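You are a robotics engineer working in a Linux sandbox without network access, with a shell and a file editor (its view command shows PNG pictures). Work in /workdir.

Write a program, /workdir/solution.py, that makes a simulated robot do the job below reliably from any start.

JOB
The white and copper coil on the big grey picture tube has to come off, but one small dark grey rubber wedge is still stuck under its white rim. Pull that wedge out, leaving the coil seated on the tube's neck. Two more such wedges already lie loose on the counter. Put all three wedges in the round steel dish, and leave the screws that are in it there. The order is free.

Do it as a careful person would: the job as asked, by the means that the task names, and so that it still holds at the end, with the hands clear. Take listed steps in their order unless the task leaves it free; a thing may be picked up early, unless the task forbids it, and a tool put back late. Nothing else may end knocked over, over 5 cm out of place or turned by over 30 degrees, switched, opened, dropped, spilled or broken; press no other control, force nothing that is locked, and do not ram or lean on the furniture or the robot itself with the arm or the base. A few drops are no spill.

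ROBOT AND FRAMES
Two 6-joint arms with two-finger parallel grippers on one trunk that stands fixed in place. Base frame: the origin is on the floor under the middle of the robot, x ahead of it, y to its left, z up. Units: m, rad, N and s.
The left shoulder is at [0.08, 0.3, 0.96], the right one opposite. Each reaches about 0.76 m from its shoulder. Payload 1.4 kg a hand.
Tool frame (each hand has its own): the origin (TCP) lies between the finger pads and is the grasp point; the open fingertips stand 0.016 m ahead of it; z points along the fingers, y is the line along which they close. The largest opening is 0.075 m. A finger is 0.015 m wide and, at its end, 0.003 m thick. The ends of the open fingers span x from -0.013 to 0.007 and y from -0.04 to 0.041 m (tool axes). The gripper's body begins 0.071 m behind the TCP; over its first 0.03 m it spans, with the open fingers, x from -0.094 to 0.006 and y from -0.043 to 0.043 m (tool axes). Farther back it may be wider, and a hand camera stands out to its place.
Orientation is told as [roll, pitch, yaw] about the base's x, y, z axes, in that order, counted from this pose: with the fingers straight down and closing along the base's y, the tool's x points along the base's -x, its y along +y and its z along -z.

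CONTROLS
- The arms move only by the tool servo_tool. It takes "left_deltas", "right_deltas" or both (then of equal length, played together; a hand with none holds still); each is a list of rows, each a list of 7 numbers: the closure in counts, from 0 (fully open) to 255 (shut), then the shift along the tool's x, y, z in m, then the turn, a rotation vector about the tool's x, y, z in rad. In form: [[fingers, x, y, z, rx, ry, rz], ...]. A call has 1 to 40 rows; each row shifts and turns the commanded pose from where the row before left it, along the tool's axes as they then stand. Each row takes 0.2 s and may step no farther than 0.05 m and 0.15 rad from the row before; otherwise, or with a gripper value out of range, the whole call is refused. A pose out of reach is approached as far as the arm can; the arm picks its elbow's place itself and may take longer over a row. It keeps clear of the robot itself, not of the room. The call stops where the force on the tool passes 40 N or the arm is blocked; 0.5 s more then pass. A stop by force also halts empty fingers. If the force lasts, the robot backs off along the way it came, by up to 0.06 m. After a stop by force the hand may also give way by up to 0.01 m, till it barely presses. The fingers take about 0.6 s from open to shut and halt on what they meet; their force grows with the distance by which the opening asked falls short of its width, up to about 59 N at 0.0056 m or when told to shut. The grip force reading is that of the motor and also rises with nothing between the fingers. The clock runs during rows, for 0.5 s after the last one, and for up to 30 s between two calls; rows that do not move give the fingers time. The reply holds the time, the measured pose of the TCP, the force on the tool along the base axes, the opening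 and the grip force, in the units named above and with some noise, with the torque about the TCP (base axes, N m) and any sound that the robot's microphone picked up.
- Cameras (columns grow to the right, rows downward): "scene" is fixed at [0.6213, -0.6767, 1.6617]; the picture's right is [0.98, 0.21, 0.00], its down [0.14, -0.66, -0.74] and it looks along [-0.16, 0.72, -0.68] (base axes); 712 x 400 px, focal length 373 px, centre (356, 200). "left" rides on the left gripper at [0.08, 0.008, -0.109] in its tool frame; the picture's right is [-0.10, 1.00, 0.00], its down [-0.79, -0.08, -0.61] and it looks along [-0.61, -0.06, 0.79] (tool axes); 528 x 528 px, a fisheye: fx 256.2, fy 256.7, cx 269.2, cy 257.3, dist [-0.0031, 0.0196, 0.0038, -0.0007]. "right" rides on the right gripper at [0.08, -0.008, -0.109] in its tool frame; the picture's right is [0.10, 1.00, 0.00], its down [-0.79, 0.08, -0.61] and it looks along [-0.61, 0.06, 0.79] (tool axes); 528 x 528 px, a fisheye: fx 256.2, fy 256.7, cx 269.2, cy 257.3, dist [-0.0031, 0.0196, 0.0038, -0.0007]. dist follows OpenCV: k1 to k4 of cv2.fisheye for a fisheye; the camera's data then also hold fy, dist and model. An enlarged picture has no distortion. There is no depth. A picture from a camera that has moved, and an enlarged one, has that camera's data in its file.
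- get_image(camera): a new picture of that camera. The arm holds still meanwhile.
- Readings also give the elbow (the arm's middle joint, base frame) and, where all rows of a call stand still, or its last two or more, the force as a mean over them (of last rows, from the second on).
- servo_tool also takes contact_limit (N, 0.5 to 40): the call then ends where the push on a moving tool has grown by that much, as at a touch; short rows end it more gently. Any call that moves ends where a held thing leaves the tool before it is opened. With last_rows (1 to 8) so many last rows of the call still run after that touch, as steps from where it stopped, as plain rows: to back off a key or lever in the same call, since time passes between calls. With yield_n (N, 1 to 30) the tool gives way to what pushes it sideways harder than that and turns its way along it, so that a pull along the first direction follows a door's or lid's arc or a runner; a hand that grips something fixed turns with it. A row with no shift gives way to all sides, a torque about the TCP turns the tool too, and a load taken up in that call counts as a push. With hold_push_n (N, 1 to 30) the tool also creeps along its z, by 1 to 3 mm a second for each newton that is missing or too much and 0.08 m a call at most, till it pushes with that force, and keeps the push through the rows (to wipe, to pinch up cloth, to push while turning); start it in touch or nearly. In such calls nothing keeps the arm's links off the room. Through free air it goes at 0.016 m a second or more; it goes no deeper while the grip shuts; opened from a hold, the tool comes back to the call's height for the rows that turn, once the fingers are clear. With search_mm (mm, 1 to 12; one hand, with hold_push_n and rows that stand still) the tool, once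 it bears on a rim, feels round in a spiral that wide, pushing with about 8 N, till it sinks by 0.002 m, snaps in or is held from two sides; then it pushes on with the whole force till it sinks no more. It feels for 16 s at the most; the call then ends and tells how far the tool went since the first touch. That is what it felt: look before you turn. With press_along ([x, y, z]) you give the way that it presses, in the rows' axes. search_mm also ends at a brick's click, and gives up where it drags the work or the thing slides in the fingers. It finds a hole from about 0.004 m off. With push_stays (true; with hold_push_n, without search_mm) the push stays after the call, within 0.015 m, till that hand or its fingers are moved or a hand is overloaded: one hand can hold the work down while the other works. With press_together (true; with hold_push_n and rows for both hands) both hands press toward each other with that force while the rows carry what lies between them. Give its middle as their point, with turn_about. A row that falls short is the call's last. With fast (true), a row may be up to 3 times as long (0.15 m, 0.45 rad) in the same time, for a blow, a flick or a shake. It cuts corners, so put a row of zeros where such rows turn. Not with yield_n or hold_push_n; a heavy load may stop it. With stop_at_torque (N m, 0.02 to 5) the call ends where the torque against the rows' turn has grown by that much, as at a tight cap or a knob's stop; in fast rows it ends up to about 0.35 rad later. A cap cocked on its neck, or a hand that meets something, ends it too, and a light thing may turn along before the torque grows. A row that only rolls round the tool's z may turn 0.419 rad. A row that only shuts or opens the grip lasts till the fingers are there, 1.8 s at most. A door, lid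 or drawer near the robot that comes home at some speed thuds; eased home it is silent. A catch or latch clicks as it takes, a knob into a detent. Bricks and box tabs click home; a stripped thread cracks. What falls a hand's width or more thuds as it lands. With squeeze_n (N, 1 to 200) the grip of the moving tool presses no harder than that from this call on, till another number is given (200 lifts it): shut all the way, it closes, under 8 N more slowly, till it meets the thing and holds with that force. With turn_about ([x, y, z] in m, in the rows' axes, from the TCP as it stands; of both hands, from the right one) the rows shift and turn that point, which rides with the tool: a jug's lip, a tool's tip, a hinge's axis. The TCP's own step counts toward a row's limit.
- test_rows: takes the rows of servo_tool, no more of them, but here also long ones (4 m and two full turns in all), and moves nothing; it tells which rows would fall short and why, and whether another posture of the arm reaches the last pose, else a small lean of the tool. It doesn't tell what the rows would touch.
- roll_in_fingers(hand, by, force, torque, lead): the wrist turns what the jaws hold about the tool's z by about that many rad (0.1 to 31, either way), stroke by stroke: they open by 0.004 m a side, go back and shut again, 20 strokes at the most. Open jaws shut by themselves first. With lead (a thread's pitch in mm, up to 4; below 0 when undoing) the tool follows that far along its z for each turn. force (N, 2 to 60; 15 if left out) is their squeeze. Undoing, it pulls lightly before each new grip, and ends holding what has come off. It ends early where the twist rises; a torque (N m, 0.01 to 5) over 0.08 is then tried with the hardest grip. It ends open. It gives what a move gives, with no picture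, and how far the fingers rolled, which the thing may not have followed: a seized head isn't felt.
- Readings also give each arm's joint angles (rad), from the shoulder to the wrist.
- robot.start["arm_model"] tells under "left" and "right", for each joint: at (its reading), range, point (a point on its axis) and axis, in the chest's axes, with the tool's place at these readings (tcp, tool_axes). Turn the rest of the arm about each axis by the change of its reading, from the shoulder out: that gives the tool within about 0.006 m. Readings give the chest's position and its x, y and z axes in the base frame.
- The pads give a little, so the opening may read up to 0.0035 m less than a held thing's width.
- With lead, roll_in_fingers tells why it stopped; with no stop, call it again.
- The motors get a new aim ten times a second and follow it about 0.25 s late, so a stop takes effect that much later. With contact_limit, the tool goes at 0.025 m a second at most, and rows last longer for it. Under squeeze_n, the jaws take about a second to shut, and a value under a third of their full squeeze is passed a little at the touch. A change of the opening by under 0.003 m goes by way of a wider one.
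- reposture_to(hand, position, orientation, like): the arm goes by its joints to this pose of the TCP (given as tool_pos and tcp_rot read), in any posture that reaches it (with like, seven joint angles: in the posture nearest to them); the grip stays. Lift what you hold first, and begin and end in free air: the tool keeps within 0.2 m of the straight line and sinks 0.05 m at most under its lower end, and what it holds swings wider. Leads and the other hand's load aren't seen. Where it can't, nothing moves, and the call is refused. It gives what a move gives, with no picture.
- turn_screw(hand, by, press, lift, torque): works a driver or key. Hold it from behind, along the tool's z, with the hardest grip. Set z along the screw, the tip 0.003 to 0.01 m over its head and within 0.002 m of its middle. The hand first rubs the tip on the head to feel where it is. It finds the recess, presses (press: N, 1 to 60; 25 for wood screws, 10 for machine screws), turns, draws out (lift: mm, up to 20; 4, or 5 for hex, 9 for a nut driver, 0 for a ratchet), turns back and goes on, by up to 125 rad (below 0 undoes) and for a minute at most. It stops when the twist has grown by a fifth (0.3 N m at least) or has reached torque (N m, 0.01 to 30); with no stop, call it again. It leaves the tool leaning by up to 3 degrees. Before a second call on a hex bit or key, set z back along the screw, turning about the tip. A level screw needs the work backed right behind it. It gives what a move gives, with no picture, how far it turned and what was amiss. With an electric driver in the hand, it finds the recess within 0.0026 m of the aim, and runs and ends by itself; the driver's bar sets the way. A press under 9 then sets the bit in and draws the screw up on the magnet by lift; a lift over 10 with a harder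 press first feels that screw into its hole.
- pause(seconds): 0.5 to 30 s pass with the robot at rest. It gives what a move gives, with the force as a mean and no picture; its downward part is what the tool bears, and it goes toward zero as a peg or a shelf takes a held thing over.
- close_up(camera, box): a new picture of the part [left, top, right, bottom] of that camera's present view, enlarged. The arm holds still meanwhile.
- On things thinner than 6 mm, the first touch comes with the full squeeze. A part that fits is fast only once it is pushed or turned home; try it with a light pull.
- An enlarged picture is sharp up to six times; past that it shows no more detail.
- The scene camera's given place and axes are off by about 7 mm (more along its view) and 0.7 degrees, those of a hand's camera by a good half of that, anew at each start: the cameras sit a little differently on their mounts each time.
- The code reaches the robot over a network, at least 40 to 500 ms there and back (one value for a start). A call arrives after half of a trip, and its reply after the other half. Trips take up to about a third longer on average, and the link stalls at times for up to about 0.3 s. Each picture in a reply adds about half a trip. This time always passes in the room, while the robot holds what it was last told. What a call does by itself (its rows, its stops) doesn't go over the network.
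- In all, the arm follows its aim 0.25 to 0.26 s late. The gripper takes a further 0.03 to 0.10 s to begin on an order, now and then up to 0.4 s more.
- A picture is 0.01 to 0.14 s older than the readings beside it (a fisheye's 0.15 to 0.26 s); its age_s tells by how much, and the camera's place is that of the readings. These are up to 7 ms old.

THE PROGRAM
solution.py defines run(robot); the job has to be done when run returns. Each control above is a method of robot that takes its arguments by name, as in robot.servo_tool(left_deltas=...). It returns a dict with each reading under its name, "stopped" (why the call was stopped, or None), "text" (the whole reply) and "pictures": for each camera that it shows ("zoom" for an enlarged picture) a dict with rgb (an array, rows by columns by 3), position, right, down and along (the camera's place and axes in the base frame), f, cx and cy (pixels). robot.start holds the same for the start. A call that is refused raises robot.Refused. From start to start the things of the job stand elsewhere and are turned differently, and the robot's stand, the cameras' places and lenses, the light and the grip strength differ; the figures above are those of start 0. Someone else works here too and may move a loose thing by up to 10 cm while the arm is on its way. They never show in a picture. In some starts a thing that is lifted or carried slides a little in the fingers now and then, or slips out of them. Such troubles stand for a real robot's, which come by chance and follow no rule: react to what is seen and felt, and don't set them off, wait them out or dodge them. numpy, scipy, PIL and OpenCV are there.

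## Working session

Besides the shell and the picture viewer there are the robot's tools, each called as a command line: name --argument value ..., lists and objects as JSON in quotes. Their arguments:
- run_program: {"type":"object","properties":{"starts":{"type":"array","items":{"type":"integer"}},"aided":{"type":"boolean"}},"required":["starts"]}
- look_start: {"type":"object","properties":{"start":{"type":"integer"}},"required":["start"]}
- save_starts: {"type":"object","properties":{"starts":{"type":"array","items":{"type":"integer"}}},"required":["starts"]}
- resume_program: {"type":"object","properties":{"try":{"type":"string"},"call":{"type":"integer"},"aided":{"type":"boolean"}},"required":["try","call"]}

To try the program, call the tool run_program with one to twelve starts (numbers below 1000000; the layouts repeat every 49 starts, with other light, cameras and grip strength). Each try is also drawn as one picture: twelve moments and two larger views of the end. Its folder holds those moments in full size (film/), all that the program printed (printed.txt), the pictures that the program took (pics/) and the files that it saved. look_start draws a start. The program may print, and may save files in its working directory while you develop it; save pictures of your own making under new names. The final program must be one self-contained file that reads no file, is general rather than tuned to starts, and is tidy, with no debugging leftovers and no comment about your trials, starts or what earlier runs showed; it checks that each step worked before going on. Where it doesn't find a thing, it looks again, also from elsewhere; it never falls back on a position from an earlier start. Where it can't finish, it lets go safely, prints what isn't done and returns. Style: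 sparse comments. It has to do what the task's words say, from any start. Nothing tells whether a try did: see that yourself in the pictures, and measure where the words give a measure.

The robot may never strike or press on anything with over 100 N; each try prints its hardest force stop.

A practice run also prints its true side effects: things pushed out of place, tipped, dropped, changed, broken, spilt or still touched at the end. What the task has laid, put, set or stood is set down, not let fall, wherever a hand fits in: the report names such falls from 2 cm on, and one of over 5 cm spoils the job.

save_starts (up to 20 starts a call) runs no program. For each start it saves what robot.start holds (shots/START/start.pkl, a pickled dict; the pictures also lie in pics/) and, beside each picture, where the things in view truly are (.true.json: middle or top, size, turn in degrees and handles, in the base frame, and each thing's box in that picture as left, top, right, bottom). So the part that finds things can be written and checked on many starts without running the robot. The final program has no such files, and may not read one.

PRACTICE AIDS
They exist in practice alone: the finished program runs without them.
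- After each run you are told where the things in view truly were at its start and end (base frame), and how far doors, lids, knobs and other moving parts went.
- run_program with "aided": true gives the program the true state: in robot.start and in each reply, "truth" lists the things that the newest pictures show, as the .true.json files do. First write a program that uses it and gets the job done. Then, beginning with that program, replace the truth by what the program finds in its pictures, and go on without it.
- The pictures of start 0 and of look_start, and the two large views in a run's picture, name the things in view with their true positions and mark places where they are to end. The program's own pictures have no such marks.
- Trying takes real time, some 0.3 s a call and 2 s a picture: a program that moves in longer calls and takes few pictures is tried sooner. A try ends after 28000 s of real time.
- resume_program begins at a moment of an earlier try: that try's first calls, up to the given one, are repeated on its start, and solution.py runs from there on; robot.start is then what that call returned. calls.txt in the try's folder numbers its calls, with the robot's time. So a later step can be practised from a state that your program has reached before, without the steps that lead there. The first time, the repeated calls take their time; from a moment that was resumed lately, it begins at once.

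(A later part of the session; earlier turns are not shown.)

View /workdir/v/a.png

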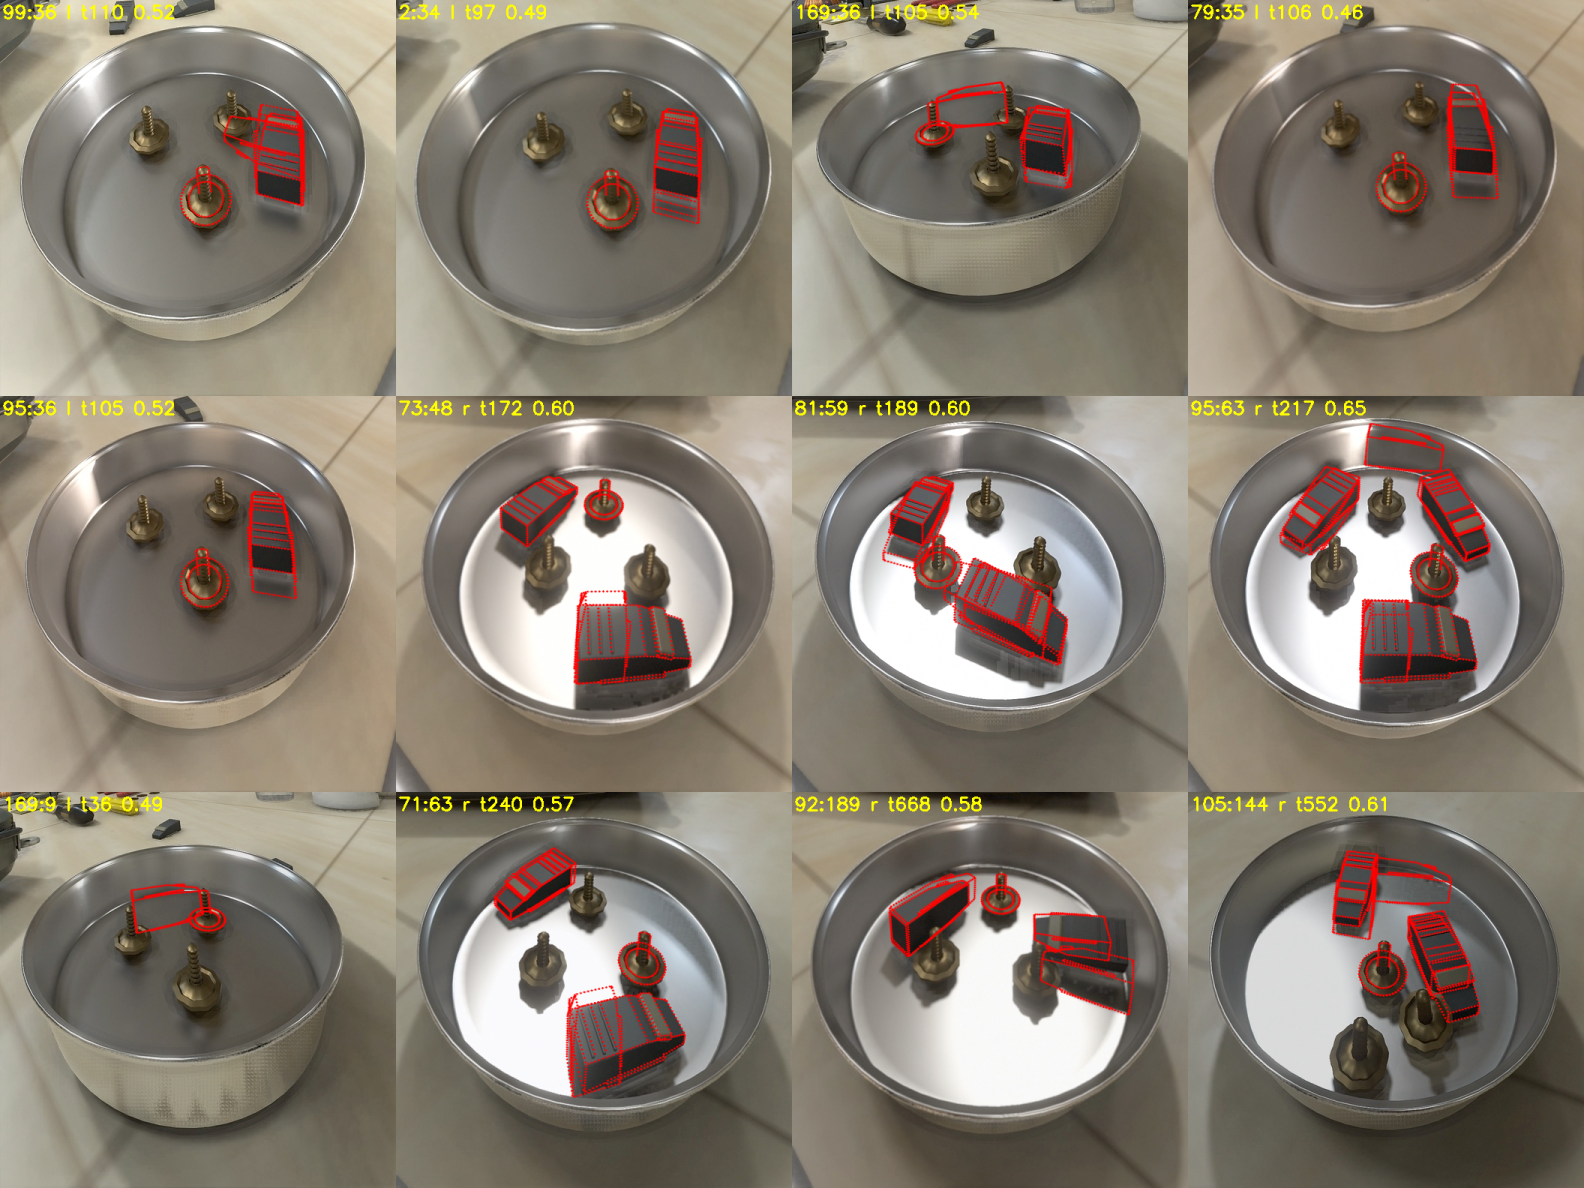

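```bash
cd /workdir && wc -l src/*.py main.py && cat src/h_job.py
```

```text
   122 src/a_geom.py
   119 src/b_shapes.py
   175 src/c_view.py
   171 src/d_arm.py
    57 src/e_bench.py
    99 src/f_plan.py
   144 src/g_find.py
   337 src/h_job.py
  1224 main.py
  2448 total

# ---------------------------------------------------------------- the job

WEDGES = 3
ATTEMPTS = 18
# Where the left hand waits and looks (x, y, z, yaw, tilt); the right one mirrors it.
ASIDE = (0.37, 0.33, 1.2, -20, 48)
LOOKOUTS = [(0.38, 0.25, 1.22, -8, 46), (0.41, 0.17, 1.17, 0, 44), ASIDE]


class Job:
    def __init__(self, robot):
        self.arms = [Arm(robot, "right"), Arm(robot, "left")]
        self.eyes = [*self.arms, Eye(robot, "scene")]
        self.bench = Bench()
        self.setbacks = self.placed = self.lost = 0
        self.freed = False
        self.lost_at = []

    # ---- moving

    def lookout(self, arm, place=None):
        x, y, z, yaw, tilt = place or LOOKOUTS[self.setbacks % len(LOOKOUTS)]
        return Pose(facing(yaw * arm.side * DEG, tilt * DEG), np.array([x, y * arm.side, z]))

    def travel(self, arm, goal, right_of_way=True):
        """Go to the goal by the lowest route that keeps clear of everything; the other arm makes way."""
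        balls = arm.balls(max(arm.gap, arm.opening))
        start, goal = arm.pose, arm.eased(goal)

        def route(rises):
            return [arm.eased(end.shifted(Z * rise)) for end, rise in zip((start, goal), rises) if rise] + [goal]

        def cost(rises):
            stops = route(rises)
            path = arm.sweep([start, *stops])
            lack = (0.03 - self.bench.clearance(path, balls)[1:]).clip(0) / 0.01
            return sum(rises) + 3 * lack ** 3 @ norm(np.diff(path.t, axis=0)) + 1000 * sum(map(arm.strain, stops))

        best = route(min(product((0, 0.03, 0.06, 0.1, 0.15), repeat=2), key=cost))
        other, = (each for each in self.arms if each is not arm)
        if right_of_way and other.distance(arm.sweep([start, *best]), balls) < 0.09:
            self.travel(other, self.lookout(other, ASIDE), right_of_way=False)
        for stop in best:
            arm.move(stop)
            if norm(arm.aim.t - arm.reading.t) > 0.025:
                arm.aim = arm.reading
                raise Trouble(f"the {arm.name} arm fell short of its aim")

    def retire(self, arm):
        if not arm.held:
            arm.opening = WIDE_OPEN
        if self.bench.dish is None:
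            if arm.pose.t[2] < COUNTER:
                arm.move(Pose(facing(0, 15 * DEG), flat(arm.pose.t) + (0.02, 0, COUNTER + 0.13)))
            arm.move(self.lookout(arm))
        elif norm(arm.pose.t - self.lookout(arm).t) > 0.06:
            self.travel(arm, self.lookout(arm))

    def touch_down(self, arm, goal, look, tolerance):
        """Come down on the goal, looking on the way, till the hand bears lightly on the ground."""
        trim = np.zeros(3)
        for _ in range(3):
            arm.move(goal.shifted(trim + Z * LAST_LOOK), step=0.01)
            if not look():
                raise Trouble("what the hand goes for is no longer where it was seen")
            lag = flat(arm.aim.at(PAD) - arm.reading.at(PAD))
            arm.move(goal.shifted(trim + 0.6 * lag - Z * PRESS), step=0.008)
            look()
            miss = arm.pose.at(PAD) - goal.at(PAD)
            if max(norm(flat(miss)), miss[2]) < tolerance:
                return
            trim = trim - 0.7 * miss.clip(-0.01, 0.01)
        raise Trouble("the hand did not come down where it should")

    def lift(self, arm, by=HOVER):
        arm.move(arm.pose.shifted(Z * by), step=0.012)

    # ---- looking

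    def see_dish(self, eye, doubt=0.04):
        """Set the eye right by the dish, or the dish's place by the eye; tells whether the dish was in sight."""
        bench = self.bench
        fit = None if bench.dish is None else see_round(eye, DISH, bench.dish, 0.09, moved=0.11)
        if not fit or fit.score < SURE:
            fits = find_round(eye, DISH, AREAS, SURE)
            fit = next((fit for fit in fits if see_screws(eye.look(fit.t, 0.07), fit.t)), None)
        if fit:
            bench.dish = eye.anchor(fit, fit.t, 0) if bench.dish is None else eye.anchor(fit, bench.dish, doubt)
        return bool(fit)

    def inspect_dish(self, arm):
        bench = self.bench
        self.travel(arm, pads_at(facing(bearing(bench.dish - arm.base), 35 * DEG), bench.dish + Z * 0.125))
        if not self.see_dish(arm):
            raise Trouble("the dish is not in sight")
        view = arm.look(bench.dish + Z * 0.02, 0.075)
        bench.screws = see_screws(view, bench.dish)
        found = see_wedges(view, bench, bench.dish + ring(0.036, 0, 8), 0.02)
        bench.stowed = [wedge for wedge in found if bench.from_dish(wedge.t) < FLOOR_RADIUS]

    def get_bearings(self):
        """Set both arms right by the dish, from near and from afar, and find what stands in their way."""
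        bench = self.bench = Bench()
        for arm in self.arms[::(-1) ** self.setbacks]:
            arm.twist, arm.offset = np.eye(3), np.zeros(3)
            arm.calibrate()
            if not self.see_dish(arm, doubt=0.08):
                raise Trouble("the dish is not in sight")
            self.inspect_dish(arm)
            self.retire(arm)
        for arm in self.arms:
            self.retire(arm)
            self.see_dish(arm, doubt=0.08)
        tube = find_tube(self.arms)
        if tube.score < SURE:
            raise Trouble("the picture tube is not in sight")
        bench.tube = tube
        for arm, area in zip(self.arms, AREAS[1:]):
            for mug in find_round(arm, MUG, [area], PLAIN):
                bench.posts += [(mug.t, 0.044, 0.08), (mug.t - 0.05 * X, 0.025, 0.08)]
            bench.posts += [(bottle.t, 0.034, 0.216) for bottle in find_round(arm, BOTTLE, [area], 0.36)]

    def ready_eyes(self, eyes):
        return (eye for eye in eyes if self.see_dish(eye))

    def seek_stuck(self):
        bench = self.bench
        eyes = self.ready_eyes(sorted(self.eyes, key=lambda eye: norm(eye.pose.t - bench.tube.t)))
        bench.stuck = next((wedge for eye in eyes for wedge in find_stuck(eye, bench.tube)), None)
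        if bench.stuck and not self.setbacks:
            bench.tube.t = coil_foot(bench.stuck)

    def seek_loose(self):
        """Look for the wedges that are still missing; a doubtful sighting counts once a second camera agrees."""
        bench = self.bench
        bench.loose, sightings = [], []
        wanted = WEDGES - min(self.placed, len(bench.stowed)) - bool(bench.stuck)
        for eye in self.ready_eyes(self.eyes if wanted > 0 else []):
            earlier = distinct(sightings, LIKELY, 0.02)
            for spot in chain([wedge.t for wedge in earlier], self.likely_spots(eye)):
                view = eye.look(spot, 0.05)
                for wedge in see_wedges(view, bench, spot[None], 0.03):
                    if bench.from_dish(wedge.t) < FLOOR_RADIUS or bench.stuck and alike(wedge, bench.stuck):
                        continue
                    sightings.append(wedge)
                    plain = wedge.score > PLAIN and bench.sight(wedge.t, view.eye) > 0
                    if plain or any(alike(wedge, other) for other in earlier):
                        bench.loose = distinct([*bench.loose, wedge], LIKELY, 0.02)
                if len(bench.loose) >= wanted:
                    return
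            if bench.loose:
                return

    def likely_spots(self, eye):
        on_tube = []
        for middle in AREAS:
            spots = dark_spots(eye.look(middle, 0.25), self.bench, middle)
            spots = [spot for spot in spots if min(norm(spot - arm.base) for arm in self.arms) < 0.78]
            on_tube += [spot for spot in spots if spot[2] > COUNTER + TUBE_SHOULDER][:2]
            yield from [spot for spot in spots if spot[2] < COUNTER + TUBE_SHOULDER][:3 + self.setbacks]
        if self.setbacks:
            yield from [*on_tube, *self.lost_at]

    def see_again(self, arm, wedge, doubt=0.006, slack=RIGID):
        """Set the arm right by a wedge; false if its place is in full view and it is not there."""
        shape = STUCK_WEDGE if wedge is self.bench.stuck else WEDGE
        view = arm.look(wedge.t, 0.033 + doubt)
        turns = (-slack[2], 0, slack[2])
        guesses = [guess for by in ring(0.6 * doubt, 0, 5) for guess in turned(wedge.shifted(by), turns)]
        for fit in match(view, shape, guesses, doubt, slack, 1 + doubt * np.array([-3, 0, 3]), 4):
            if fit.score > LIKELY and norm(fit.t - wedge.t) < 1.5 * doubt:
                arm.offset, wedge.R = arm.offset + wedge.t - fit.t, fit.R
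                return True
        return wedge is not self.bench.stuck and self.bench.sight(wedge.t, view.eye, wedge) < 0.008

    def over_dish(self, arm):
        """Set the arm right by the dish just under it; false if that does not stand as it did."""
        dish = self.bench.dish
        fit = see_round(arm, DISH, dish, 0.09, moved=0.11)
        there = fit.score > SURE and norm(fit.t - dish) < 0.035 and fit.R[2, 2] > np.cos(7 * DEG)
        if there:
            arm.anchor(fit, dish, np.inf)
        return there

    def see_dish_again(self, arm):
        dish = self.bench.dish
        if arm.pose.at(arm.mount.t)[2] < COUNTER + RIM_HEIGHT + 0.035:
            return True
        fit = match(arm.look(dish + Z * 0.03, 0.1), DISH, [Pose(LEVEL, dish)], 0.01, TILTING, (0.96, 1, 1.04))[0]
        there = fit.score > LIKELY and norm(fit.t - dish) < 0.015
        if there:
            arm.offset = arm.offset + dish - fit.t
        return there

    # ---- handling

    def plan(self, arms, wedge):
        plans = [plan_grasp(self.bench, arm, wedge) for arm in arms]
        if wedge is not self.bench.stuck:
            if min(plan.cost for plan in plans) > 4:
                plans += [plan_grasp(self.bench, arm, wedge, lengthwise=True) for arm in arms]
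            if min(plan.cost for plan in plans) > 8:
                plans += [plan_nudge(self.bench, arm, wedge) for arm in arms]
        return min(plans, key=lambda plan: plan.cost)

    def hover(self, plan, wedge):
        if plan.room < -0.007 or plan.arm.strain(plan.goal) > 0:
            raise Trouble("the hand cannot get at a wedge")
        plan.arm.opening = plan.opening
        self.travel(plan.arm, plan.goal.shifted(Z * HOVER))
        if not self.see_again(plan.arm, wedge, 0.022, FREE):
            raise Trouble("the wedge is no longer where it was seen")

    def pull_out(self, arm, wedge):
        start, way = arm.reading, wedge.R @ X
        arm.play([start])
        for _ in range(8):
            arm.play([arm.aim.shifted(way * 0.004 * k) for k in (1, 2, 3)])
            if (arm.reading.at(PAD) - start.at(PAD)) @ way > 0.028:
                return
        raise Trouble("the wedge did not come out")

    def fetch(self, wedge):
        bench = self.bench
        near = min(self.arms, key=lambda arm: norm(wedge.t - arm.base))
        plan = self.plan([arm for arm in self.arms if arm is near or norm(wedge.t - arm.base) < 0.66], wedge)
        arm = plan.arm
        self.hover(plan, wedge)
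        if arm.strain(plan.goal, 0.08) > 0:
            plan = self.plan([arm], wedge)
            self.hover(plan, wedge)
        if plan.stroke is not None:
            arm.move(plan.goal.shifted(-Z * PRESS), step=0.008)
            arm.move(plan.goal.shifted(plan.stroke - Z * PRESS), step=0.006)
            self.lift(arm)
            return
        self.touch_down(arm, plan.goal, lambda: self.see_again(arm, wedge), 0.0065)
        held = arm.pose.inverse() @ wedge
        side = held.R[:, abs(held.R[1]).argmax()]
        squaring = turn(np.cross(side * np.sign(side[1]), Y))
        arm.grip(0, sink=0.004)
        if wedge is bench.stuck and arm.gap > EMPTY:
            self.pull_out(arm, wedge)
            self.freed, bench.stuck = arm.gap > EMPTY, None
        arm.held = Pose(squaring @ held.R, (PAD + squaring @ (held.t - PAD)) * [1, 0, 1])
        bench.loose = [other for other in bench.loose if other is not wedge]
        self.lift(arm, 0.035)

    def stow(self, arm):
        for _ in range(4):
            plan = plan_placing(self.bench, arm)
            self.travel(arm, plan.goal.shifted(Z * HOVER))
            if not self.over_dish(arm):
                self.retire(arm)
                self.see_dish(arm)
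                self.inspect_dish(arm)
            elif arm.strain(plan.goal, 0.05) == 0:
                break
        else:
            raise Trouble("the wedge could not be brought over the dish")
        self.touch_down(arm, plan.goal, lambda: self.see_dish_again(arm), 0.013)
        arm.grip(plan.opening)
        arm.held = None
        self.placed += 1
        self.lift(arm)
        self.inspect_dish(arm)

    def step(self):
        """Do the next piece of the job; tells whether all is done."""
        for arm in self.arms:
            if arm.held:
                self.stow(arm)
        for arm in self.arms:
            self.retire(arm)
        if not self.bench.tube:
            self.get_bearings()
        bench = self.bench
        if not self.freed:
            self.seek_stuck()
        if not bench.stuck or self.setbacks:
            self.seek_loose()
        wedges = [wedge for wedge in [bench.stuck, *bench.loose] if wedge]
        if wedges:
            self.fetch(wedges[self.setbacks % len(wedges)])
        elif min(len(bench.stowed), self.placed + self.lost) < WEDGES:
            self.inspect_dish(self.arms[self.setbacks % 2])
            raise Trouble("a wedge is not in sight")
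        return not wedges

    def recover(self):
        """Open the hands that hold nothing and take them up; a wedge that got away may have fallen into the dish."""
        self.setbacks += 1
        for arm in self.arms:
            pads = arm.pose.at(PAD)
            lost = arm.held and arm.gap < EMPTY
            if lost:
                self.lost += 1
                arm.held, self.lost_at = None, self.bench.under(scatter(pads, 0.05, 0.045))
            if not arm.held:
                arm.grip(max(arm.opening, min(arm.gap + 0.009, WIDE_OPEN)))
            if self.bench.tube and pads[2] < self.bench.ground(pads) + 0.04:
                self.lift(arm)
            arm.refold()
            if lost and self.bench.from_dish(pads) < 0.15:
                self.inspect_dish(arm)

    def set_aside(self, arm):
        """Lay the held wedge on the open counter behind the dish."""
        spots = self.bench.dish + ring(0.13, WEDGE_HALF[2])
        spot = max(spots[spots[:, 0] > self.bench.dish[0]], key=self.bench.room)
        goal = pads_at(facing(bearing(spot - arm.base), 35 * DEG), spot)
        self.travel(arm, goal.shifted(Z * HOVER))
        arm.move(goal.shifted(-Z * PRESS), step=0.008)
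        arm.grip(arm.gap + 0.02)
        arm.held = None


def run(robot):
    job = Job(robot)
    troubles = Trouble, robot.Refused
    for _ in range(ATTEMPTS):
        try:
            if job.step():
                print("All three wedges are in the dish.")
                return
        except troubles as trouble:
            print(f"Setback: {trouble}.")
            with suppress(*troubles):
                job.recover()
    for arm in job.arms:
        with suppress(*troubles):
            if arm.held:
                job.set_aside(arm)
            job.retire(arm)
    print(f"Not done: {len(job.bench.stowed)} of the {WEDGES} wedges were last seen in the dish"
          + ("." if job.freed else ", and the stuck one was not pulled out."))
```

```bash
cd /workdir && cat src/g_find.py && cat belief.py && cat mk.sh && cat t10.py
```

```text
# ---------------------------------------------------------------- finding things

PLAIN, SURE, LIKELY = 0.48, 0.42, 0.3
AREAS = [np.array([0.62, y, COUNTER]) for y in (0, -0.33, 0.33)]


def scatter(middle, radius, step):
    axis = np.arange(-(radius // step), radius // step + 1) * step
    return np.array([middle + (x, y, 0) for x, y in product(axis, axis) if np.hypot(x, y) <= radius])


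def distinct(fits, least, apart):
    kept = []
    for fit in sorted(fits, key=lambda fit: -fit.score):
        if fit.score > least and all(norm(fit.t - other.t) > apart for other in kept):
            kept.append(fit)
    return kept


def alike(one, other):
    return norm(one.t - other.t) < 0.02 and abs(one.R @ X @ other.R @ X) > 0.9


def upright(view, points):
    return [Pose(turn(Z * bearing(view.eye - P)), P) for P in points]


def at_height(view, fit, height):
    return Pose(fit.R, view.on_plane(view.project(fit.t), height), fit.score)


def see_round(eye, shape, near, range_doubt, moved=0.0):
    """An upright round thing near this place, which someone may have moved that far."""
    middle = Z * shape.points[:, 2].max() / 2
    view = eye.look(near + middle, norm(shape.points - middle).max() + 0.036)
    elsewhere = match(view, shape, upright(view, scatter(near, moved, 0.02)), 0.025, TILTING, (1,), 6)
    ranges = max(range_doubt, 0.028 / norm(near - view.eye)) * np.linspace(-1, 1, 7)
    fit, = upright(view, [near])
    for share in (1, 0.7, 0.4):
        guesses = [Pose(turn((i * X + j * Y) * share * DEG) @ fit.R, fit.t) for i, j in product((-3, 0, 3), repeat=2)]
        fits = match(view, shape, guesses, 0.06 * share, TILTING, 1 + share * ranges)
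        fit = max(fits + elsewhere, key=lambda fit: fit.score)
    return fit


def find_round(eye, shape, areas, least):
    """Sightings of an upright round thing anywhere in these areas of the counter."""
    for middle in areas:
        view = eye.look(middle, 0.3)
        spots = scatter(middle, 0.23, 0.055)
        fits = match(view, shape, upright(view, spots[view.shows(spots)]), 0.04, TILTING, (0.86, 0.93, 1, 1.07), 6)
        for rough in distinct(fits, 0.2, 0.08)[:2]:
            fit = see_round(eye, shape, rough.t, 0.18)
            if fit.score > least and abs(fit.t[2] - COUNTER) < 0.06:
                yield fit


def see_screws(view, dish):
    floor = dish + Z * FLOOR_HEIGHT
    fits = match(view, SCREW, upright(view, scatter(floor, 0.055, 0.013)), 0.008, RIGID, (1,), 30)
    return distinct([at_height(view, fit, floor[2]) for fit in fits], LIKELY, 0.016)


def find_tube(eyes):
    """The tube's pose that puts copper where its coil is and its dark band behind bright counter."""
    edge = ring(1, 0, 60)
    edge /= tube_share(edge)[:, None]
    coil = np.vstack([ring(r, COPPER_HEIGHT + z, 8) for r in (0.015, 0.04) for z in (-0.008, 0.008)])
    maps = []
    for eye in eyes:
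        view = eye.look(np.array([0.7, 0.7 * eye.pose.t[1], COUNTER + 0.08]), 0.45)
        red, green, blue = np.moveaxis(view.smooth + 10, -1, 0)
        copper = ((red / green - 1.25) * 3).clip(0, 1) * (green > 1.15 * blue)
        maps.append((view, cv2.GaussianBlur(copper, (0, 0), 3), np.log(red)))

    def tube(x, y, yaw):
        return Pose(turn(outer(yaw, Z)), np.stack(np.broadcast_arrays(x, y, COUNTER), -1))

    def likeness(pose, view, copper, tone):
        band, counter = pose.place(edge + Z * 0.04), pose.place(edge * 1.05)
        front = (unit(counter - band + Z * 0.04) * unit(view.eye - band)).sum(-1).clip(0)
        contrast = (sample(tone, view.project(counter)) - sample(tone, view.project(band))).clip(0, 0.7) / 0.7
        coppery = sample(copper, view.project(pose.place(coil))).mean(-1)
        return coppery * (contrast * front).sum(-1) / (front.sum(-1) + 1)

    def cost(*choice):
        return -np.mean([np.sqrt(likeness(tube(*choice), *each)) for each in maps], 0)

    best = cheapest(cost, (0.55, 0.92), (-0.5, 0.5), (-2, 2))
    return Pose(tube(*best).R, tube(*best).t, -cost(*best[:, None])[0])


def find_stuck(eye, tube):
    """Sightings of a wedge that sticks out from under the coil's rim on the camera's side."""
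    view = eye.look(tube.t + Z * STUCK_HEIGHT, 0.13)
    turns = turn(Z * (bearing(view.eye - tube.t) + np.arange(-80, 81, 5)[:, None] * DEG))
    guesses = [Pose(R @ turn(Y * STUCK_SLOPE), tube.t + R @ (STUCK_RADIUS, 0, STUCK_HEIGHT)) for R in turns]
    for rough in distinct(match(view, STUCK_WEDGE, guesses, 0.02, FREE, tries=7), 0.2, 0.03)[:3]:
        view = eye.look(rough.t, 0.04)
        fit = match(view, STUCK_WEDGE, turned(rough, (-8, 0, 8)), 0.01, FREE)[0]
        wedge = at_height(view, fit, COUNTER + STUCK_HEIGHT)
        if fit.score > LIKELY and norm(coil_foot(wedge) - tube.t) < 0.04:
            yield wedge


def coil_foot(stuck):
    return flat(stuck.t) - STUCK_RADIUS * unit(flat(stuck.R @ X)) + Z * COUNTER


def turned(pose, angles, axis=Z):
    return [Pose(turn(axis * angle * DEG) @ pose.R, pose.t) for angle in angles]


def see_wedges(view, bench, spots, spread):
    """Wedges that lie near these spots in any way, each set down on the ground along its line of sight."""
    found = []
    for spot in bench.under(spots):
        slope = bench.slope(spot)
        guesses = [guess for rest in RESTS for guess in turned(
            Pose(slope @ rest, spot + Z * (abs(rest[2]) @ WEDGE_HALF)), range(0, 360, 10), slope @ Z)]
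        fit = match(view, WEDGE, guesses, spread, FREE, (1,), 8)[0]
        up = fit.R.T @ slope @ Z
        axis = abs(up).argmax()
        line = view.eye + (fit.t - view.eye) * np.linspace(0.88, 1.12, 300)[:, None]
        t = line[abs(line[:, 2] - bench.ground(line) - WEDGE_HALF[axis]).argmin()]
        found.append(Pose(turn(np.cross(fit.R[:, axis] * np.sign(up[axis]), slope @ Z)) @ fit.R, t, fit.score))
    return distinct(found, LIKELY, 0.018)


def dark_spots(view, bench, middle):
    """Small dark things on the open ground round this point, darkest first."""
    axis = np.arange(-0.25, 0.25, 0.0025)
    P = bench.under(middle + np.dstack(np.meshgrid(axis, axis, 0))) + Z * WEDGE_HALF[2]
    light = sample(view.smooth, view.project(P)).max(-1) + 10
    around = cv2.morphologyEx(light, cv2.MORPH_CLOSE, cv2.getStructuringElement(cv2.MORPH_ELLIPSE, (23, 23)))
    darkness = cv2.GaussianBlur(1 - light / around, (0, 0), 3)
    peaks = (darkness > 0.25) & (darkness == cv2.dilate(darkness, np.ones((13, 13))))
    spots = P[peaks][np.argsort(-darkness[peaks])]
    in_the_open = (bench.sight(spots, view.eye) > 0) & (bench.from_dish(spots) > RIM_RADIUS)
    spots = spots[view.shows(spots) & in_the_open & (abs(spots - middle).max(1) < 0.235)]
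    return [spot for spot in spots if unit(view.eye - spot) @ bench.slope(spot) @ Z > 0.3]

_stow=Job.stow;_done=set()
def _st(job,arm):
    b=job.bench;a=np.random.uniform(0,6.28);d=np.random.uniform(.045,.09)*np.array([np.cos(a),np.sin(a),0])
    if not job.placed and b.dish[0]<.5: d=np.array([.007,-.08,0])
    if job.placed not in _done:
        _done.add(job.placed);print('belief moved',d);_p('BELIEF',d)
        b.dish=b.dish+d;b.screws=[s.shifted(d) for s in b.screws];b.stowed=[s.shifted(d) for s in b.stowed]
    _stow(job,arm)
Job.stow=_st
cd /workdir; cat src/*.py > main.py; cat main.py trace.py > solution.py
from dev import *
import re
true=[];false=[]
for d in sorted(glob.glob('runs/01[789]_*')+glob.glob('runs/02[126]_*')):
    if d.endswith('018_start3'):continue
    lines=open(d+'/trace.txt').read().split('\n');n=0;pend=0
    for a,l in zip(lines,lines[1:]):
        if 'see_dish_again' in l: pend=1
        if 'TROUBLE' in l: pend=0
        if 'see_screws' in a and 'see_wedges' in l:
            n+=pend;pend=0;s=[float(x) for x in re.findall(r' ([\d.]+)>',l)]
            true+=(s+[0]*3)[:n];false+=[(x,d[5:],l.split()[0]) for x in s[n:]]
print(len(true),sorted(true)[:24]);print(sorted(false)[::-1])
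```

```bash
cd /workdir && cat src/a_geom.py src/b_shapes.py src/e_bench.py src/f_plan.py
```

```text
"""Pull the rubber wedge from under the coil and put all three wedges in the steel dish."""
from contextlib import suppress
from dataclasses import dataclass
from functools import cached_property
from itertools import chain, product

import cv2
import numpy as np
from scipy.spatial import ConvexHull
from scipy.spatial.transform import Rotation

MM = 1e-3
DEG = np.pi / 180
X, Y, Z = LEVEL = np.eye(3)
DOWN = np.diag([-1.0, 1.0, -1.0])
COUNTER = 0.9
outer = np.multiply.outer


class Trouble(Exception):
    """A step did not work."""


# ---------------------------------------------------------------- geometry

def turn(vector):
    return Rotation.from_rotvec(vector).as_matrix()


def rotvec(R):
    return Rotation.from_matrix(R).as_rotvec()


def norm(v):
    return np.linalg.norm(v, axis=-1)


def unit(v):
    return v / (np.linalg.norm(v, axis=-1, keepdims=True) + 1e-12)


def flat(v):
    return v * [1, 1, 0]


def bearing(v):
    return np.arctan2(v[..., 1], v[..., 0])


def rotated(R, v):
    return (R @ np.asarray(v)[..., None])[..., 0]


@dataclass
class Pose:
    """One rigid placement, or a stack of them. A pose fitted to a picture carries the fit's score."""
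    R: np.ndarray
    t: np.ndarray
    score: float = 0.0

    def __matmul__(self, other):
        return Pose(self.R @ other.R, rotated(self.R, other.t) + self.t, other.score)

    def __getitem__(self, index):
        return Pose(self.R[index], self.t[index])

    def inverse(self):
        return Pose(self.R.T, -self.t @ self.R)

    def shifted(self, by):
        return Pose(self.R, self.t + by, self.score)

    def at(self, point):
        return rotated(self.R, point) + self.t

    def place(self, points):
        return points @ np.swapaxes(self.R, -1, -2) + self.t[..., None, :]


def facing(yaw, tilt, lean=0.0):
    """The tool's axes with the fingers down, then tilted forward, leant sideways and turned."""
    return Rotation.from_euler("ZXY", np.stack(np.broadcast_arrays(yaw, lean, -tilt), -1)).as_matrix() @ DOWN


def ring(radius, z, n=48):
    a = np.linspace(0, 2 * np.pi, n, endpoint=False)
    return np.c_[radius * np.cos(a), radius * np.sin(a), np.full(n, z)]


def mirrored(points_mm):
    """The points, then their mirror images in y, in metres."""
    P = np.array(points_mm, float) * MM
    return np.vstack([P, P * [1, -1, 1]])


def hidden(planes, P, eye, margin):
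    """Which points the convex solid, grown by margin, hides from the eye."""
    rate = (eye - P) @ planes[:, :3].T
    at = (margin - P @ planes[:, :3].T - planes[:, 3]) / np.where(rate == 0, 1e-12, rate)
    enter = np.where(rate < 0, at, 0).max(1)
    leave = np.where(rate >= 0, at, 1).min(1)
    return enter < leave


def outside(*excess):
    """Distance from a solid, given how far a point lies beyond each of its faces."""
    excess = np.stack(excess, -1)
    return norm(np.maximum(excess, 0)) + np.minimum(excess.max(-1), 0)


def cheapest(cost, *bounds):
    """The arguments of least cost, by a random search that narrows round the best ones."""
    rng = np.random.default_rng(0)
    low, high = np.array(bounds, float).T
    samples = rng.uniform(low, high, (4000, len(low)))
    for width in (0.1, 0.06, 0.04, 0.02, 0.01, 0.005, 0):
        best = samples[np.argsort(cost(*samples.T))[:50]]
        steps = rng.normal(0, width, (1000, len(low))) * (high - low)
        samples = np.vstack([best, np.clip(best.repeat(20, 0) + steps, low, high)])
    return best[0]


# ---------------------------------------------------------------- the things' shapes

class Shape:
    """Points along the edges of a thing, in its own frame; inside holds points that must look dark grey."""

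    def __init__(self, edges, step, solids=(), opening=None, inside=None):
        rows = []
        for a, b, weight in edges:
            n = max(1, round(norm(b - a) / step))
            rows += [np.r_[a + (b - a) * (i + 0.5) / n, unit(b - a), weight] for i in range(n)]
        rows = np.array(rows)
        self.points, self.tangents, self.weights = rows[:, :3], rows[:, 3:6], rows[:, 6]
        self.step, self.opening, self.inside = step, opening, inside
        self.solids = [ConvexHull(s).equations for s in solids]

    def visible(self, eye):
        seen = np.ones(len(self.points), bool)
        for planes in self.solids:
            seen &= ~hidden(planes, self.points, eye, -0.25 * MM)
        if self.opening:
            radius, z = self.opening
            P = self.points
            crossing = P + (eye - P) * ((z - P[:, 2]) / (eye[2] - P[:, 2]))[:, None]
            seen &= (norm(crossing[:, :2]) < radius - 3 * MM) | (P[:, 2] > z - MM)
        return seen


def line_edges(points, weight):
    return [(a, b, weight) for a, b in zip(points, points[1:])]


def loop_edges(points, weight):
    return line_edges([*points, points[0]], weight)


def twin_edges(points, weight):
    return [edge for half in np.split(points, 2) for edge in line_edges(half, weight)]


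def prism_edges(corners, weight):
    one, other = np.split(corners, 2)
    across = [(a, b, weight) for a, b in zip(one, other)]
    return loop_edges(one, weight) + loop_edges(other, weight) + across


# A wedge's x points to its thick end; its origin is the middle of its box.
WEDGE_BODY = mirrored([(20.8, 9.2, -6.5), (20.8, 9.2, 6.6), (-3, 8.7, 5.1), (-20.6, 6.8, -1.7),
                       (-20.8, 6.8, -6.5), (-3, 8.7, -6.5)])
WEDGE_BAND = mirrored([(-7.4, 8.3, 3.4), (-8.1, 8.1, 4.9), (-13.5, 8.1, 3), (-13.1, 8.3, 1.3)])
WEDGE_PAD = mirrored([(12.9, 9.6, -6.4), (12.9, 9.4, -5.1), (-10.8, 9, -5.1), (-10.8, 9.2, -6.4)])
WEDGE_RIBS = mirrored([(17, 8, 6.9), (13, 8, 6.7), (9, 8, 6.5)])
WEDGE_HALF = np.array([0.0208, 0.0094, 0.0065])
WEDGE_BALLS = MM * np.array([*product((-17, -8, 0, 8, 17), (-5.5, 5.5), [-2.5], [4]),
                             *product((-3, 7, 17), (-5.5, 5.5), [2.5], [4])])
# It can rest on its underside, its top, either side or its thick end.
RESTS = turn(np.array([(0, 0, 0), (180, 0, 0), (90, 0, 0), (-90, 0, 0), (0, 90, 0)]) * DEG)


def wedge_shape(covered=-1.0):
    """The wedge, without the part of its nose whose x is under covered."""
    ribs = [(a, b, 0.5) for a, b in zip(*np.split(WEDGE_RIBS, 2))]
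    edges = prism_edges(WEDGE_BODY, 1) + prism_edges(WEDGE_BAND, 0.4) + prism_edges(WEDGE_PAD, 0.4) + ribs
    inside = MM * np.array(list(product(range(-3, 18, 4), (-6, 0, 6), (-3, 3))))
    shape = Shape(edges, 1.3 * MM, (WEDGE_BODY, WEDGE_BAND, WEDGE_PAD), inside=inside)
    x, _, z = shape.points.T
    on_underside = (abs(shape.tangents[:, 1]) > 0.9) & (z < -6 * MM) & (abs(x) < 20 * MM)
    shape.weights[on_underside | (x < covered)] = 0
    return shape


WEDGE = wedge_shape()
STUCK_WEDGE = wedge_shape(covered=-9 * MM)
STUCK_SLOPE = 17 * DEG

RIM_RADIUS, RIM_HEIGHT = 0.074, 0.042
FLOOR_RADIUS, FLOOR_HEIGHT = 0.0629, 0.0133
DISH = Shape(loop_edges(ring(RIM_RADIUS, RIM_HEIGHT, 120), 1) + loop_edges(ring(FLOOR_RADIUS, FLOOR_HEIGHT, 100), 0.6),
             3.8 * MM, opening=(RIM_RADIUS, RIM_HEIGHT))

TUBE_HALF, TUBE_SHOULDER, TUBE_DOME = np.array([0.237, 0.185]), 0.07, 0.095
TUBE_EARS = mirrored([(232, 178, 0), (-232, 178, 0)])
COIL_TIERS = [(0.075, 0.182), (0.06, 0.26), (0.02, 0.335)]
COPPER_HEIGHT = 0.196
STUCK_RADIUS, STUCK_HEIGHT = 0.091, 0.15


def tube_share(P):
    """How far out on the picture tube a point lies: 0 at the neck, 1 at the edge."""
    return np.linalg.norm(P[..., :2] / TUBE_HALF, 6, axis=-1)


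def round_shape(side, whole_rings, front_rings, step):
    """An upright round thing as seen from along its x; all is given as (radius, height) in mm."""
    edges = twin_edges(mirrored([(0, r, z) for r, z in side]), 1)
    for r, z in whole_rings:
        edges += loop_edges(ring(r * MM, z * MM), 1)
    for r, z in front_rings:
        edges += [edge for edge in loop_edges(ring(r * MM, z * MM), 1) if edge[0][0] > 0]
    return Shape(edges, step)


SCREW = round_shape([(2.4, 8.6), (2.4, 21.4), (0, 22)], [(10.1, 6), (7, 5.8)], [(10.2, 6)], 1.1 * MM)
SCREW_TIERS = [(0.0103, 0.008), (0.004, 0.023)]
MUG = round_shape([(39.3, 10), (39.2, 72)], [(43, 79), (39, 79.4)], [(38, 6.5)], 4 * MM)
BOTTLE = round_shape([(33.1, 30), (33.1, 130), (13, 188.5), (16, 202), (16, 214)], [(14.4, 215)],
                     [(33.1, 57), (33.1, 108), (16, 202)], 4 * MM)

FINGER_OUTLINE = mirrored([(-39.8, 39.1, -21.6), (-17.4, 37.3, 1.8), (-4.9, 37.3, 15.2), (5.5, 37.3, 15.1),
                           (5.7, 40.1, 16.2), (5.6, 45, -10.8), (2.8, 52.1, -19)])
OPEN_FINGERS = Shape(twin_edges(FINGER_OUTLINE, 1), 1.3 * MM)
# The hand as balls (x, y, z, radius) in the tool's frame; a finger's y counts from its inner face.
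FINGER_BALLS = MM * np.array([(x, r, z, r) for z, back, front, r in [
    (15, -4, 5, 1.3), (9, -9, 4.5, 1.8), (2, -15, 4, 2.3), (-5, -21, 3, 3.2), (-12, -28, 2, 4.2),
    (-22, -37, 0, 7), (-36, -48, -3, 10), (-58, -82, -6, 13)] for x in np.linspace(back, front, 4)])
BODY_BALLS = MM * np.array([*product((-15, -73), (-35, 35), [-82], [16]), (-44, 0, -115, 36), (-44, 0, -166, 42),
                            (-44, 0, -230, 45), (45, 0, -111, 10), (10, 0, -113, 10)])
CAMERA_BALLS = MM * np.array([(80, 8, -109, 24), (90, 8, -124, 24)])
PAD = np.array([0, 0, 0.011])


# ---------------------------------------------------------------- what stands where

class Bench:
    """The counter and the things on it, as far as they have been seen."""

    def __init__(self):
        self.dish = self.tube = self.stuck = None
        self.posts, self.screws, self.stowed, self.loose = [], [], [], []

    def from_dish(self, P):
        return norm(flat(P - self.dish))

    def ground(self, P):
        """The height of what a thing would lie on."""
        height = np.where(self.from_dish(P) < RIM_RADIUS, FLOOR_HEIGHT, 0)
        if self.tube:
            share = tube_share((P - self.tube.t) @ self.tube.R)
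            height = np.where(share < 1, TUBE_SHOULDER + TUBE_DOME * (1 - share ** 2), height)
        return COUNTER + height

    def under(self, P):
        return flat(P) + Z * self.ground(P)[..., None]

    def slope(self, P):
        """The turn that takes a level thing onto the ground at this point."""
        rise = (self.ground(P + LEVEL * 1e-6) - self.ground(P)) / 1e-6
        return turn(unit(np.cross(rise, Z)) * np.arctan(norm(rise)))

    def room(self, P, but=None):
        """The distance from each point to the nearest thing that stands on the ground."""
        height = P[..., 2] - COUNTER
        posts = self.posts + [(screw.t, r, FLOOR_HEIGHT + h) for screw in self.screws for r, h in SCREW_TIERS]
        wall = np.interp(height, (FLOOR_HEIGHT, RIM_HEIGHT), (FLOOR_RADIUS, RIM_RADIUS - 3 * MM))
        out = self.from_dish(P)
        gaps = [outside(np.maximum(wall - out, out - RIM_RADIUS), height - RIM_HEIGHT)]
        if self.tube:
            local = (P - self.tube.t) @ self.tube.R
            gaps.append(outside(norm(flat(local)) * (1 - 1 / (tube_share(local) + 1e-9)), height - TUBE_SHOULDER))
            posts += [(self.tube.t, r, h) for r, h in COIL_TIERS]
            posts += [(ear, 0.015, 0.05) for ear in self.tube.place(TUBE_EARS)]
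        gaps += [outside(norm(flat(P - foot)) - r, height - h) for foot, r, h in posts]
        for wedge in self.loose + self.stowed:
            if wedge is not but:
                gaps.append(outside(*np.moveaxis(abs((P - wedge.t) @ wedge.R) - WEDGE_HALF, -1, 0)))
        return np.min(gaps, 0)

    def sight(self, P, eye, but=None):
        """The least room round each line of sight."""
        return self.room(P + outer(np.linspace(0, 0.8, 16) ** 2, eye - P), but).min(0)

    def clearance(self, poses, balls, but=None):
        """The least room that each pose leaves round the balls; only those near the pads may touch the ground."""
        P = poses.place(balls[:, :3])
        over_ground = P[..., 2] - self.ground(P) + (balls[:, 2] > -0.03)
        return (np.minimum(self.room(P, but), over_ground) - balls[:, 3]).min(-1)


# ---------------------------------------------------------------- planning

HOVER, LAST_LOOK, PRESS = 0.055, 0.03, 0.012


@dataclass
class Plan:
    cost: float
    arm: Arm
    goal: Pose
    opening: float
    room: float
    stroke: np.ndarray = None


def crowding(room):
    return (np.clip(0.012 - room, 0, None) / 0.005) ** 2


def overreach(arm, pose):
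    return 30 * arm.strain(pose, 0.22) ** 2 + 500 * arm.strain(pose, 0.06)


def blindness(bench, pose, wedge):
    return crowding(bench.sight(wedge.t, pose.at(CAMERA_BALLS[0, :3]) + Z * LAST_LOOK, wedge))


def plan_grasp(bench, arm, wedge, lengthwise=False):
    """The best way to put the open fingers on both sides of a wedge, or on both of its ends."""
    upright = abs(wedge.R[2]).argmax()
    long, short = np.delete(range(3), upright)
    across, along = (long, short) if lengthwise else (short, long)
    foot = wedge.t - Z * (WEDGE_HALF[upright] - WEDGE_HALF[2])
    play = 0.1 if wedge is bench.stuck else 0.5 if lengthwise else 1

    def grasp(flip, skew, tilt, lean, shift):
        yaw = bearing(wedge.R[:, across]) + np.sign(flip) * np.pi / 2 + skew * play * DEG
        R = facing(yaw, tilt * DEG, lean * play ** 2 * DEG)
        rise = abs(R[..., 1] @ wedge.R[:, upright]) * opening / 2
        return pads_at(R, foot + outer(shift * WEDGE_HALF[along], wedge.R[:, along]) + outer(rise, Z))

    def cost(flip, skew, tilt, lean, shift):
        pose = grasp(flip, skew, tilt, lean, shift)
        awkward = (skew / 16) ** 2 + ((tilt - 32) / 14) ** 2 + (lean / 8) ** 2 + ((shift - best_shift) / 0.3) ** 2
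        room = bench.clearance(pose, balls, wedge)
        return awkward + 4 * lengthwise + overreach(arm, pose) + crowding(room) + blindness(bench, pose, wedge)

    best_shift = 0.4 if wedge is bench.stuck else 0.2 if along == 0 else 0
    opening = 2 * WEDGE_HALF[across] + 0.024
    balls = arm.balls(opening)
    best = cheapest(cost, (-1, 1), (-40, 40), (-10, 65), (-14, 14), (-0.5, 0.6))
    return Plan(cost(*best), arm, grasp(*best), opening, bench.clearance(grasp(*best), balls, wedge))


def plan_placing(bench, arm):
    """The place in the dish that leaves most room round the held wedge and the opening fingers."""
    opening = arm.gap + 0.009
    balls = arm.balls(opening)
    ends = balls[balls[:, 2] > -0.03]

    def placing(angle, radius, yaw, tilt, lean):
        R = facing(bearing(bench.dish - arm.base) + yaw * DEG, tilt * DEG, lean * DEG)
        spot = bench.dish + np.stack([radius * np.cos(angle), radius * np.sin(angle), 0 * angle], -1)
        lowest = (R[..., 2, :] @ ends[:, :3].T - ends[:, 3]).min(-1)
        return Pose(R, spot - flat(R @ arm.held.t) + outer(FLOOR_HEIGHT - lowest, Z))

    def cost(*choice):
        pose = placing(*choice)
        slant = np.arccos(abs(pose.R[..., 2, :] @ arm.held.R[:, 1:]).max(-1).clip(0, 1)) / DEG
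        return (slant / 12) ** 2 + overreach(arm, pose) + 2 * crowding(bench.clearance(pose, balls))

    best = cheapest(cost, (-4, 4), (0, 0.052), (-80, 80), (-10, 55), (-20, 20))
    return Plan(cost(*best), arm, placing(*best), opening, bench.clearance(placing(*best), balls))


def plan_nudge(bench, arm, wedge):
    """A stroke of the shut fingers that brings a wedge nearer and into the open."""
    balls = arm.balls(0)

    def nudge(heading, yaw, tilt, roll):
        way = turn(outer(heading, Z)) @ unit(flat(arm.base - wedge.t))
        R = facing(bearing(wedge.t - arm.base) + yaw * DEG, tilt * DEG) @ turn(outer(roll * DEG, Z))
        behind = abs(way @ wedge.R) @ WEDGE_HALF + 0.007
        return pads_at(R, bench.under(wedge.t) + Z * 0.006 - way * behind[..., None]), way * 0.055

    def cost(heading, yaw, tilt, roll):
        pose, stroke = nudge(heading, yaw, tilt, roll)
        room = np.min([bench.clearance(pose.shifted(stroke * k), balls, wedge) for k in (0, 0.5, 1)], 0)
        end = wedge.t + stroke * 0.8
        far = (norm(flat(end - arm.base)) - 0.62).clip(0) / 0.02
        brink = (bench.dish[0] - 0.03 - end[..., 0]).clip(0) / 0.005
        awkward = (yaw / 30) ** 2 + ((tilt - 30) / 25) ** 2 + (roll / 120) ** 2 + far ** 2 + brink ** 2
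        crowded = crowding(room) + crowding(bench.room(end, wedge) / 4)
        return awkward + overreach(arm, pose) + crowded + blindness(bench, pose, wedge)

    best = cheapest(cost, (-np.pi, np.pi), (-60, 60), (0, 65), (-100, 100))
    start, stroke = nudge(*best)
    return Plan(cost(*best), arm, start, 0, bench.clearance(start, balls, wedge), stroke)
```

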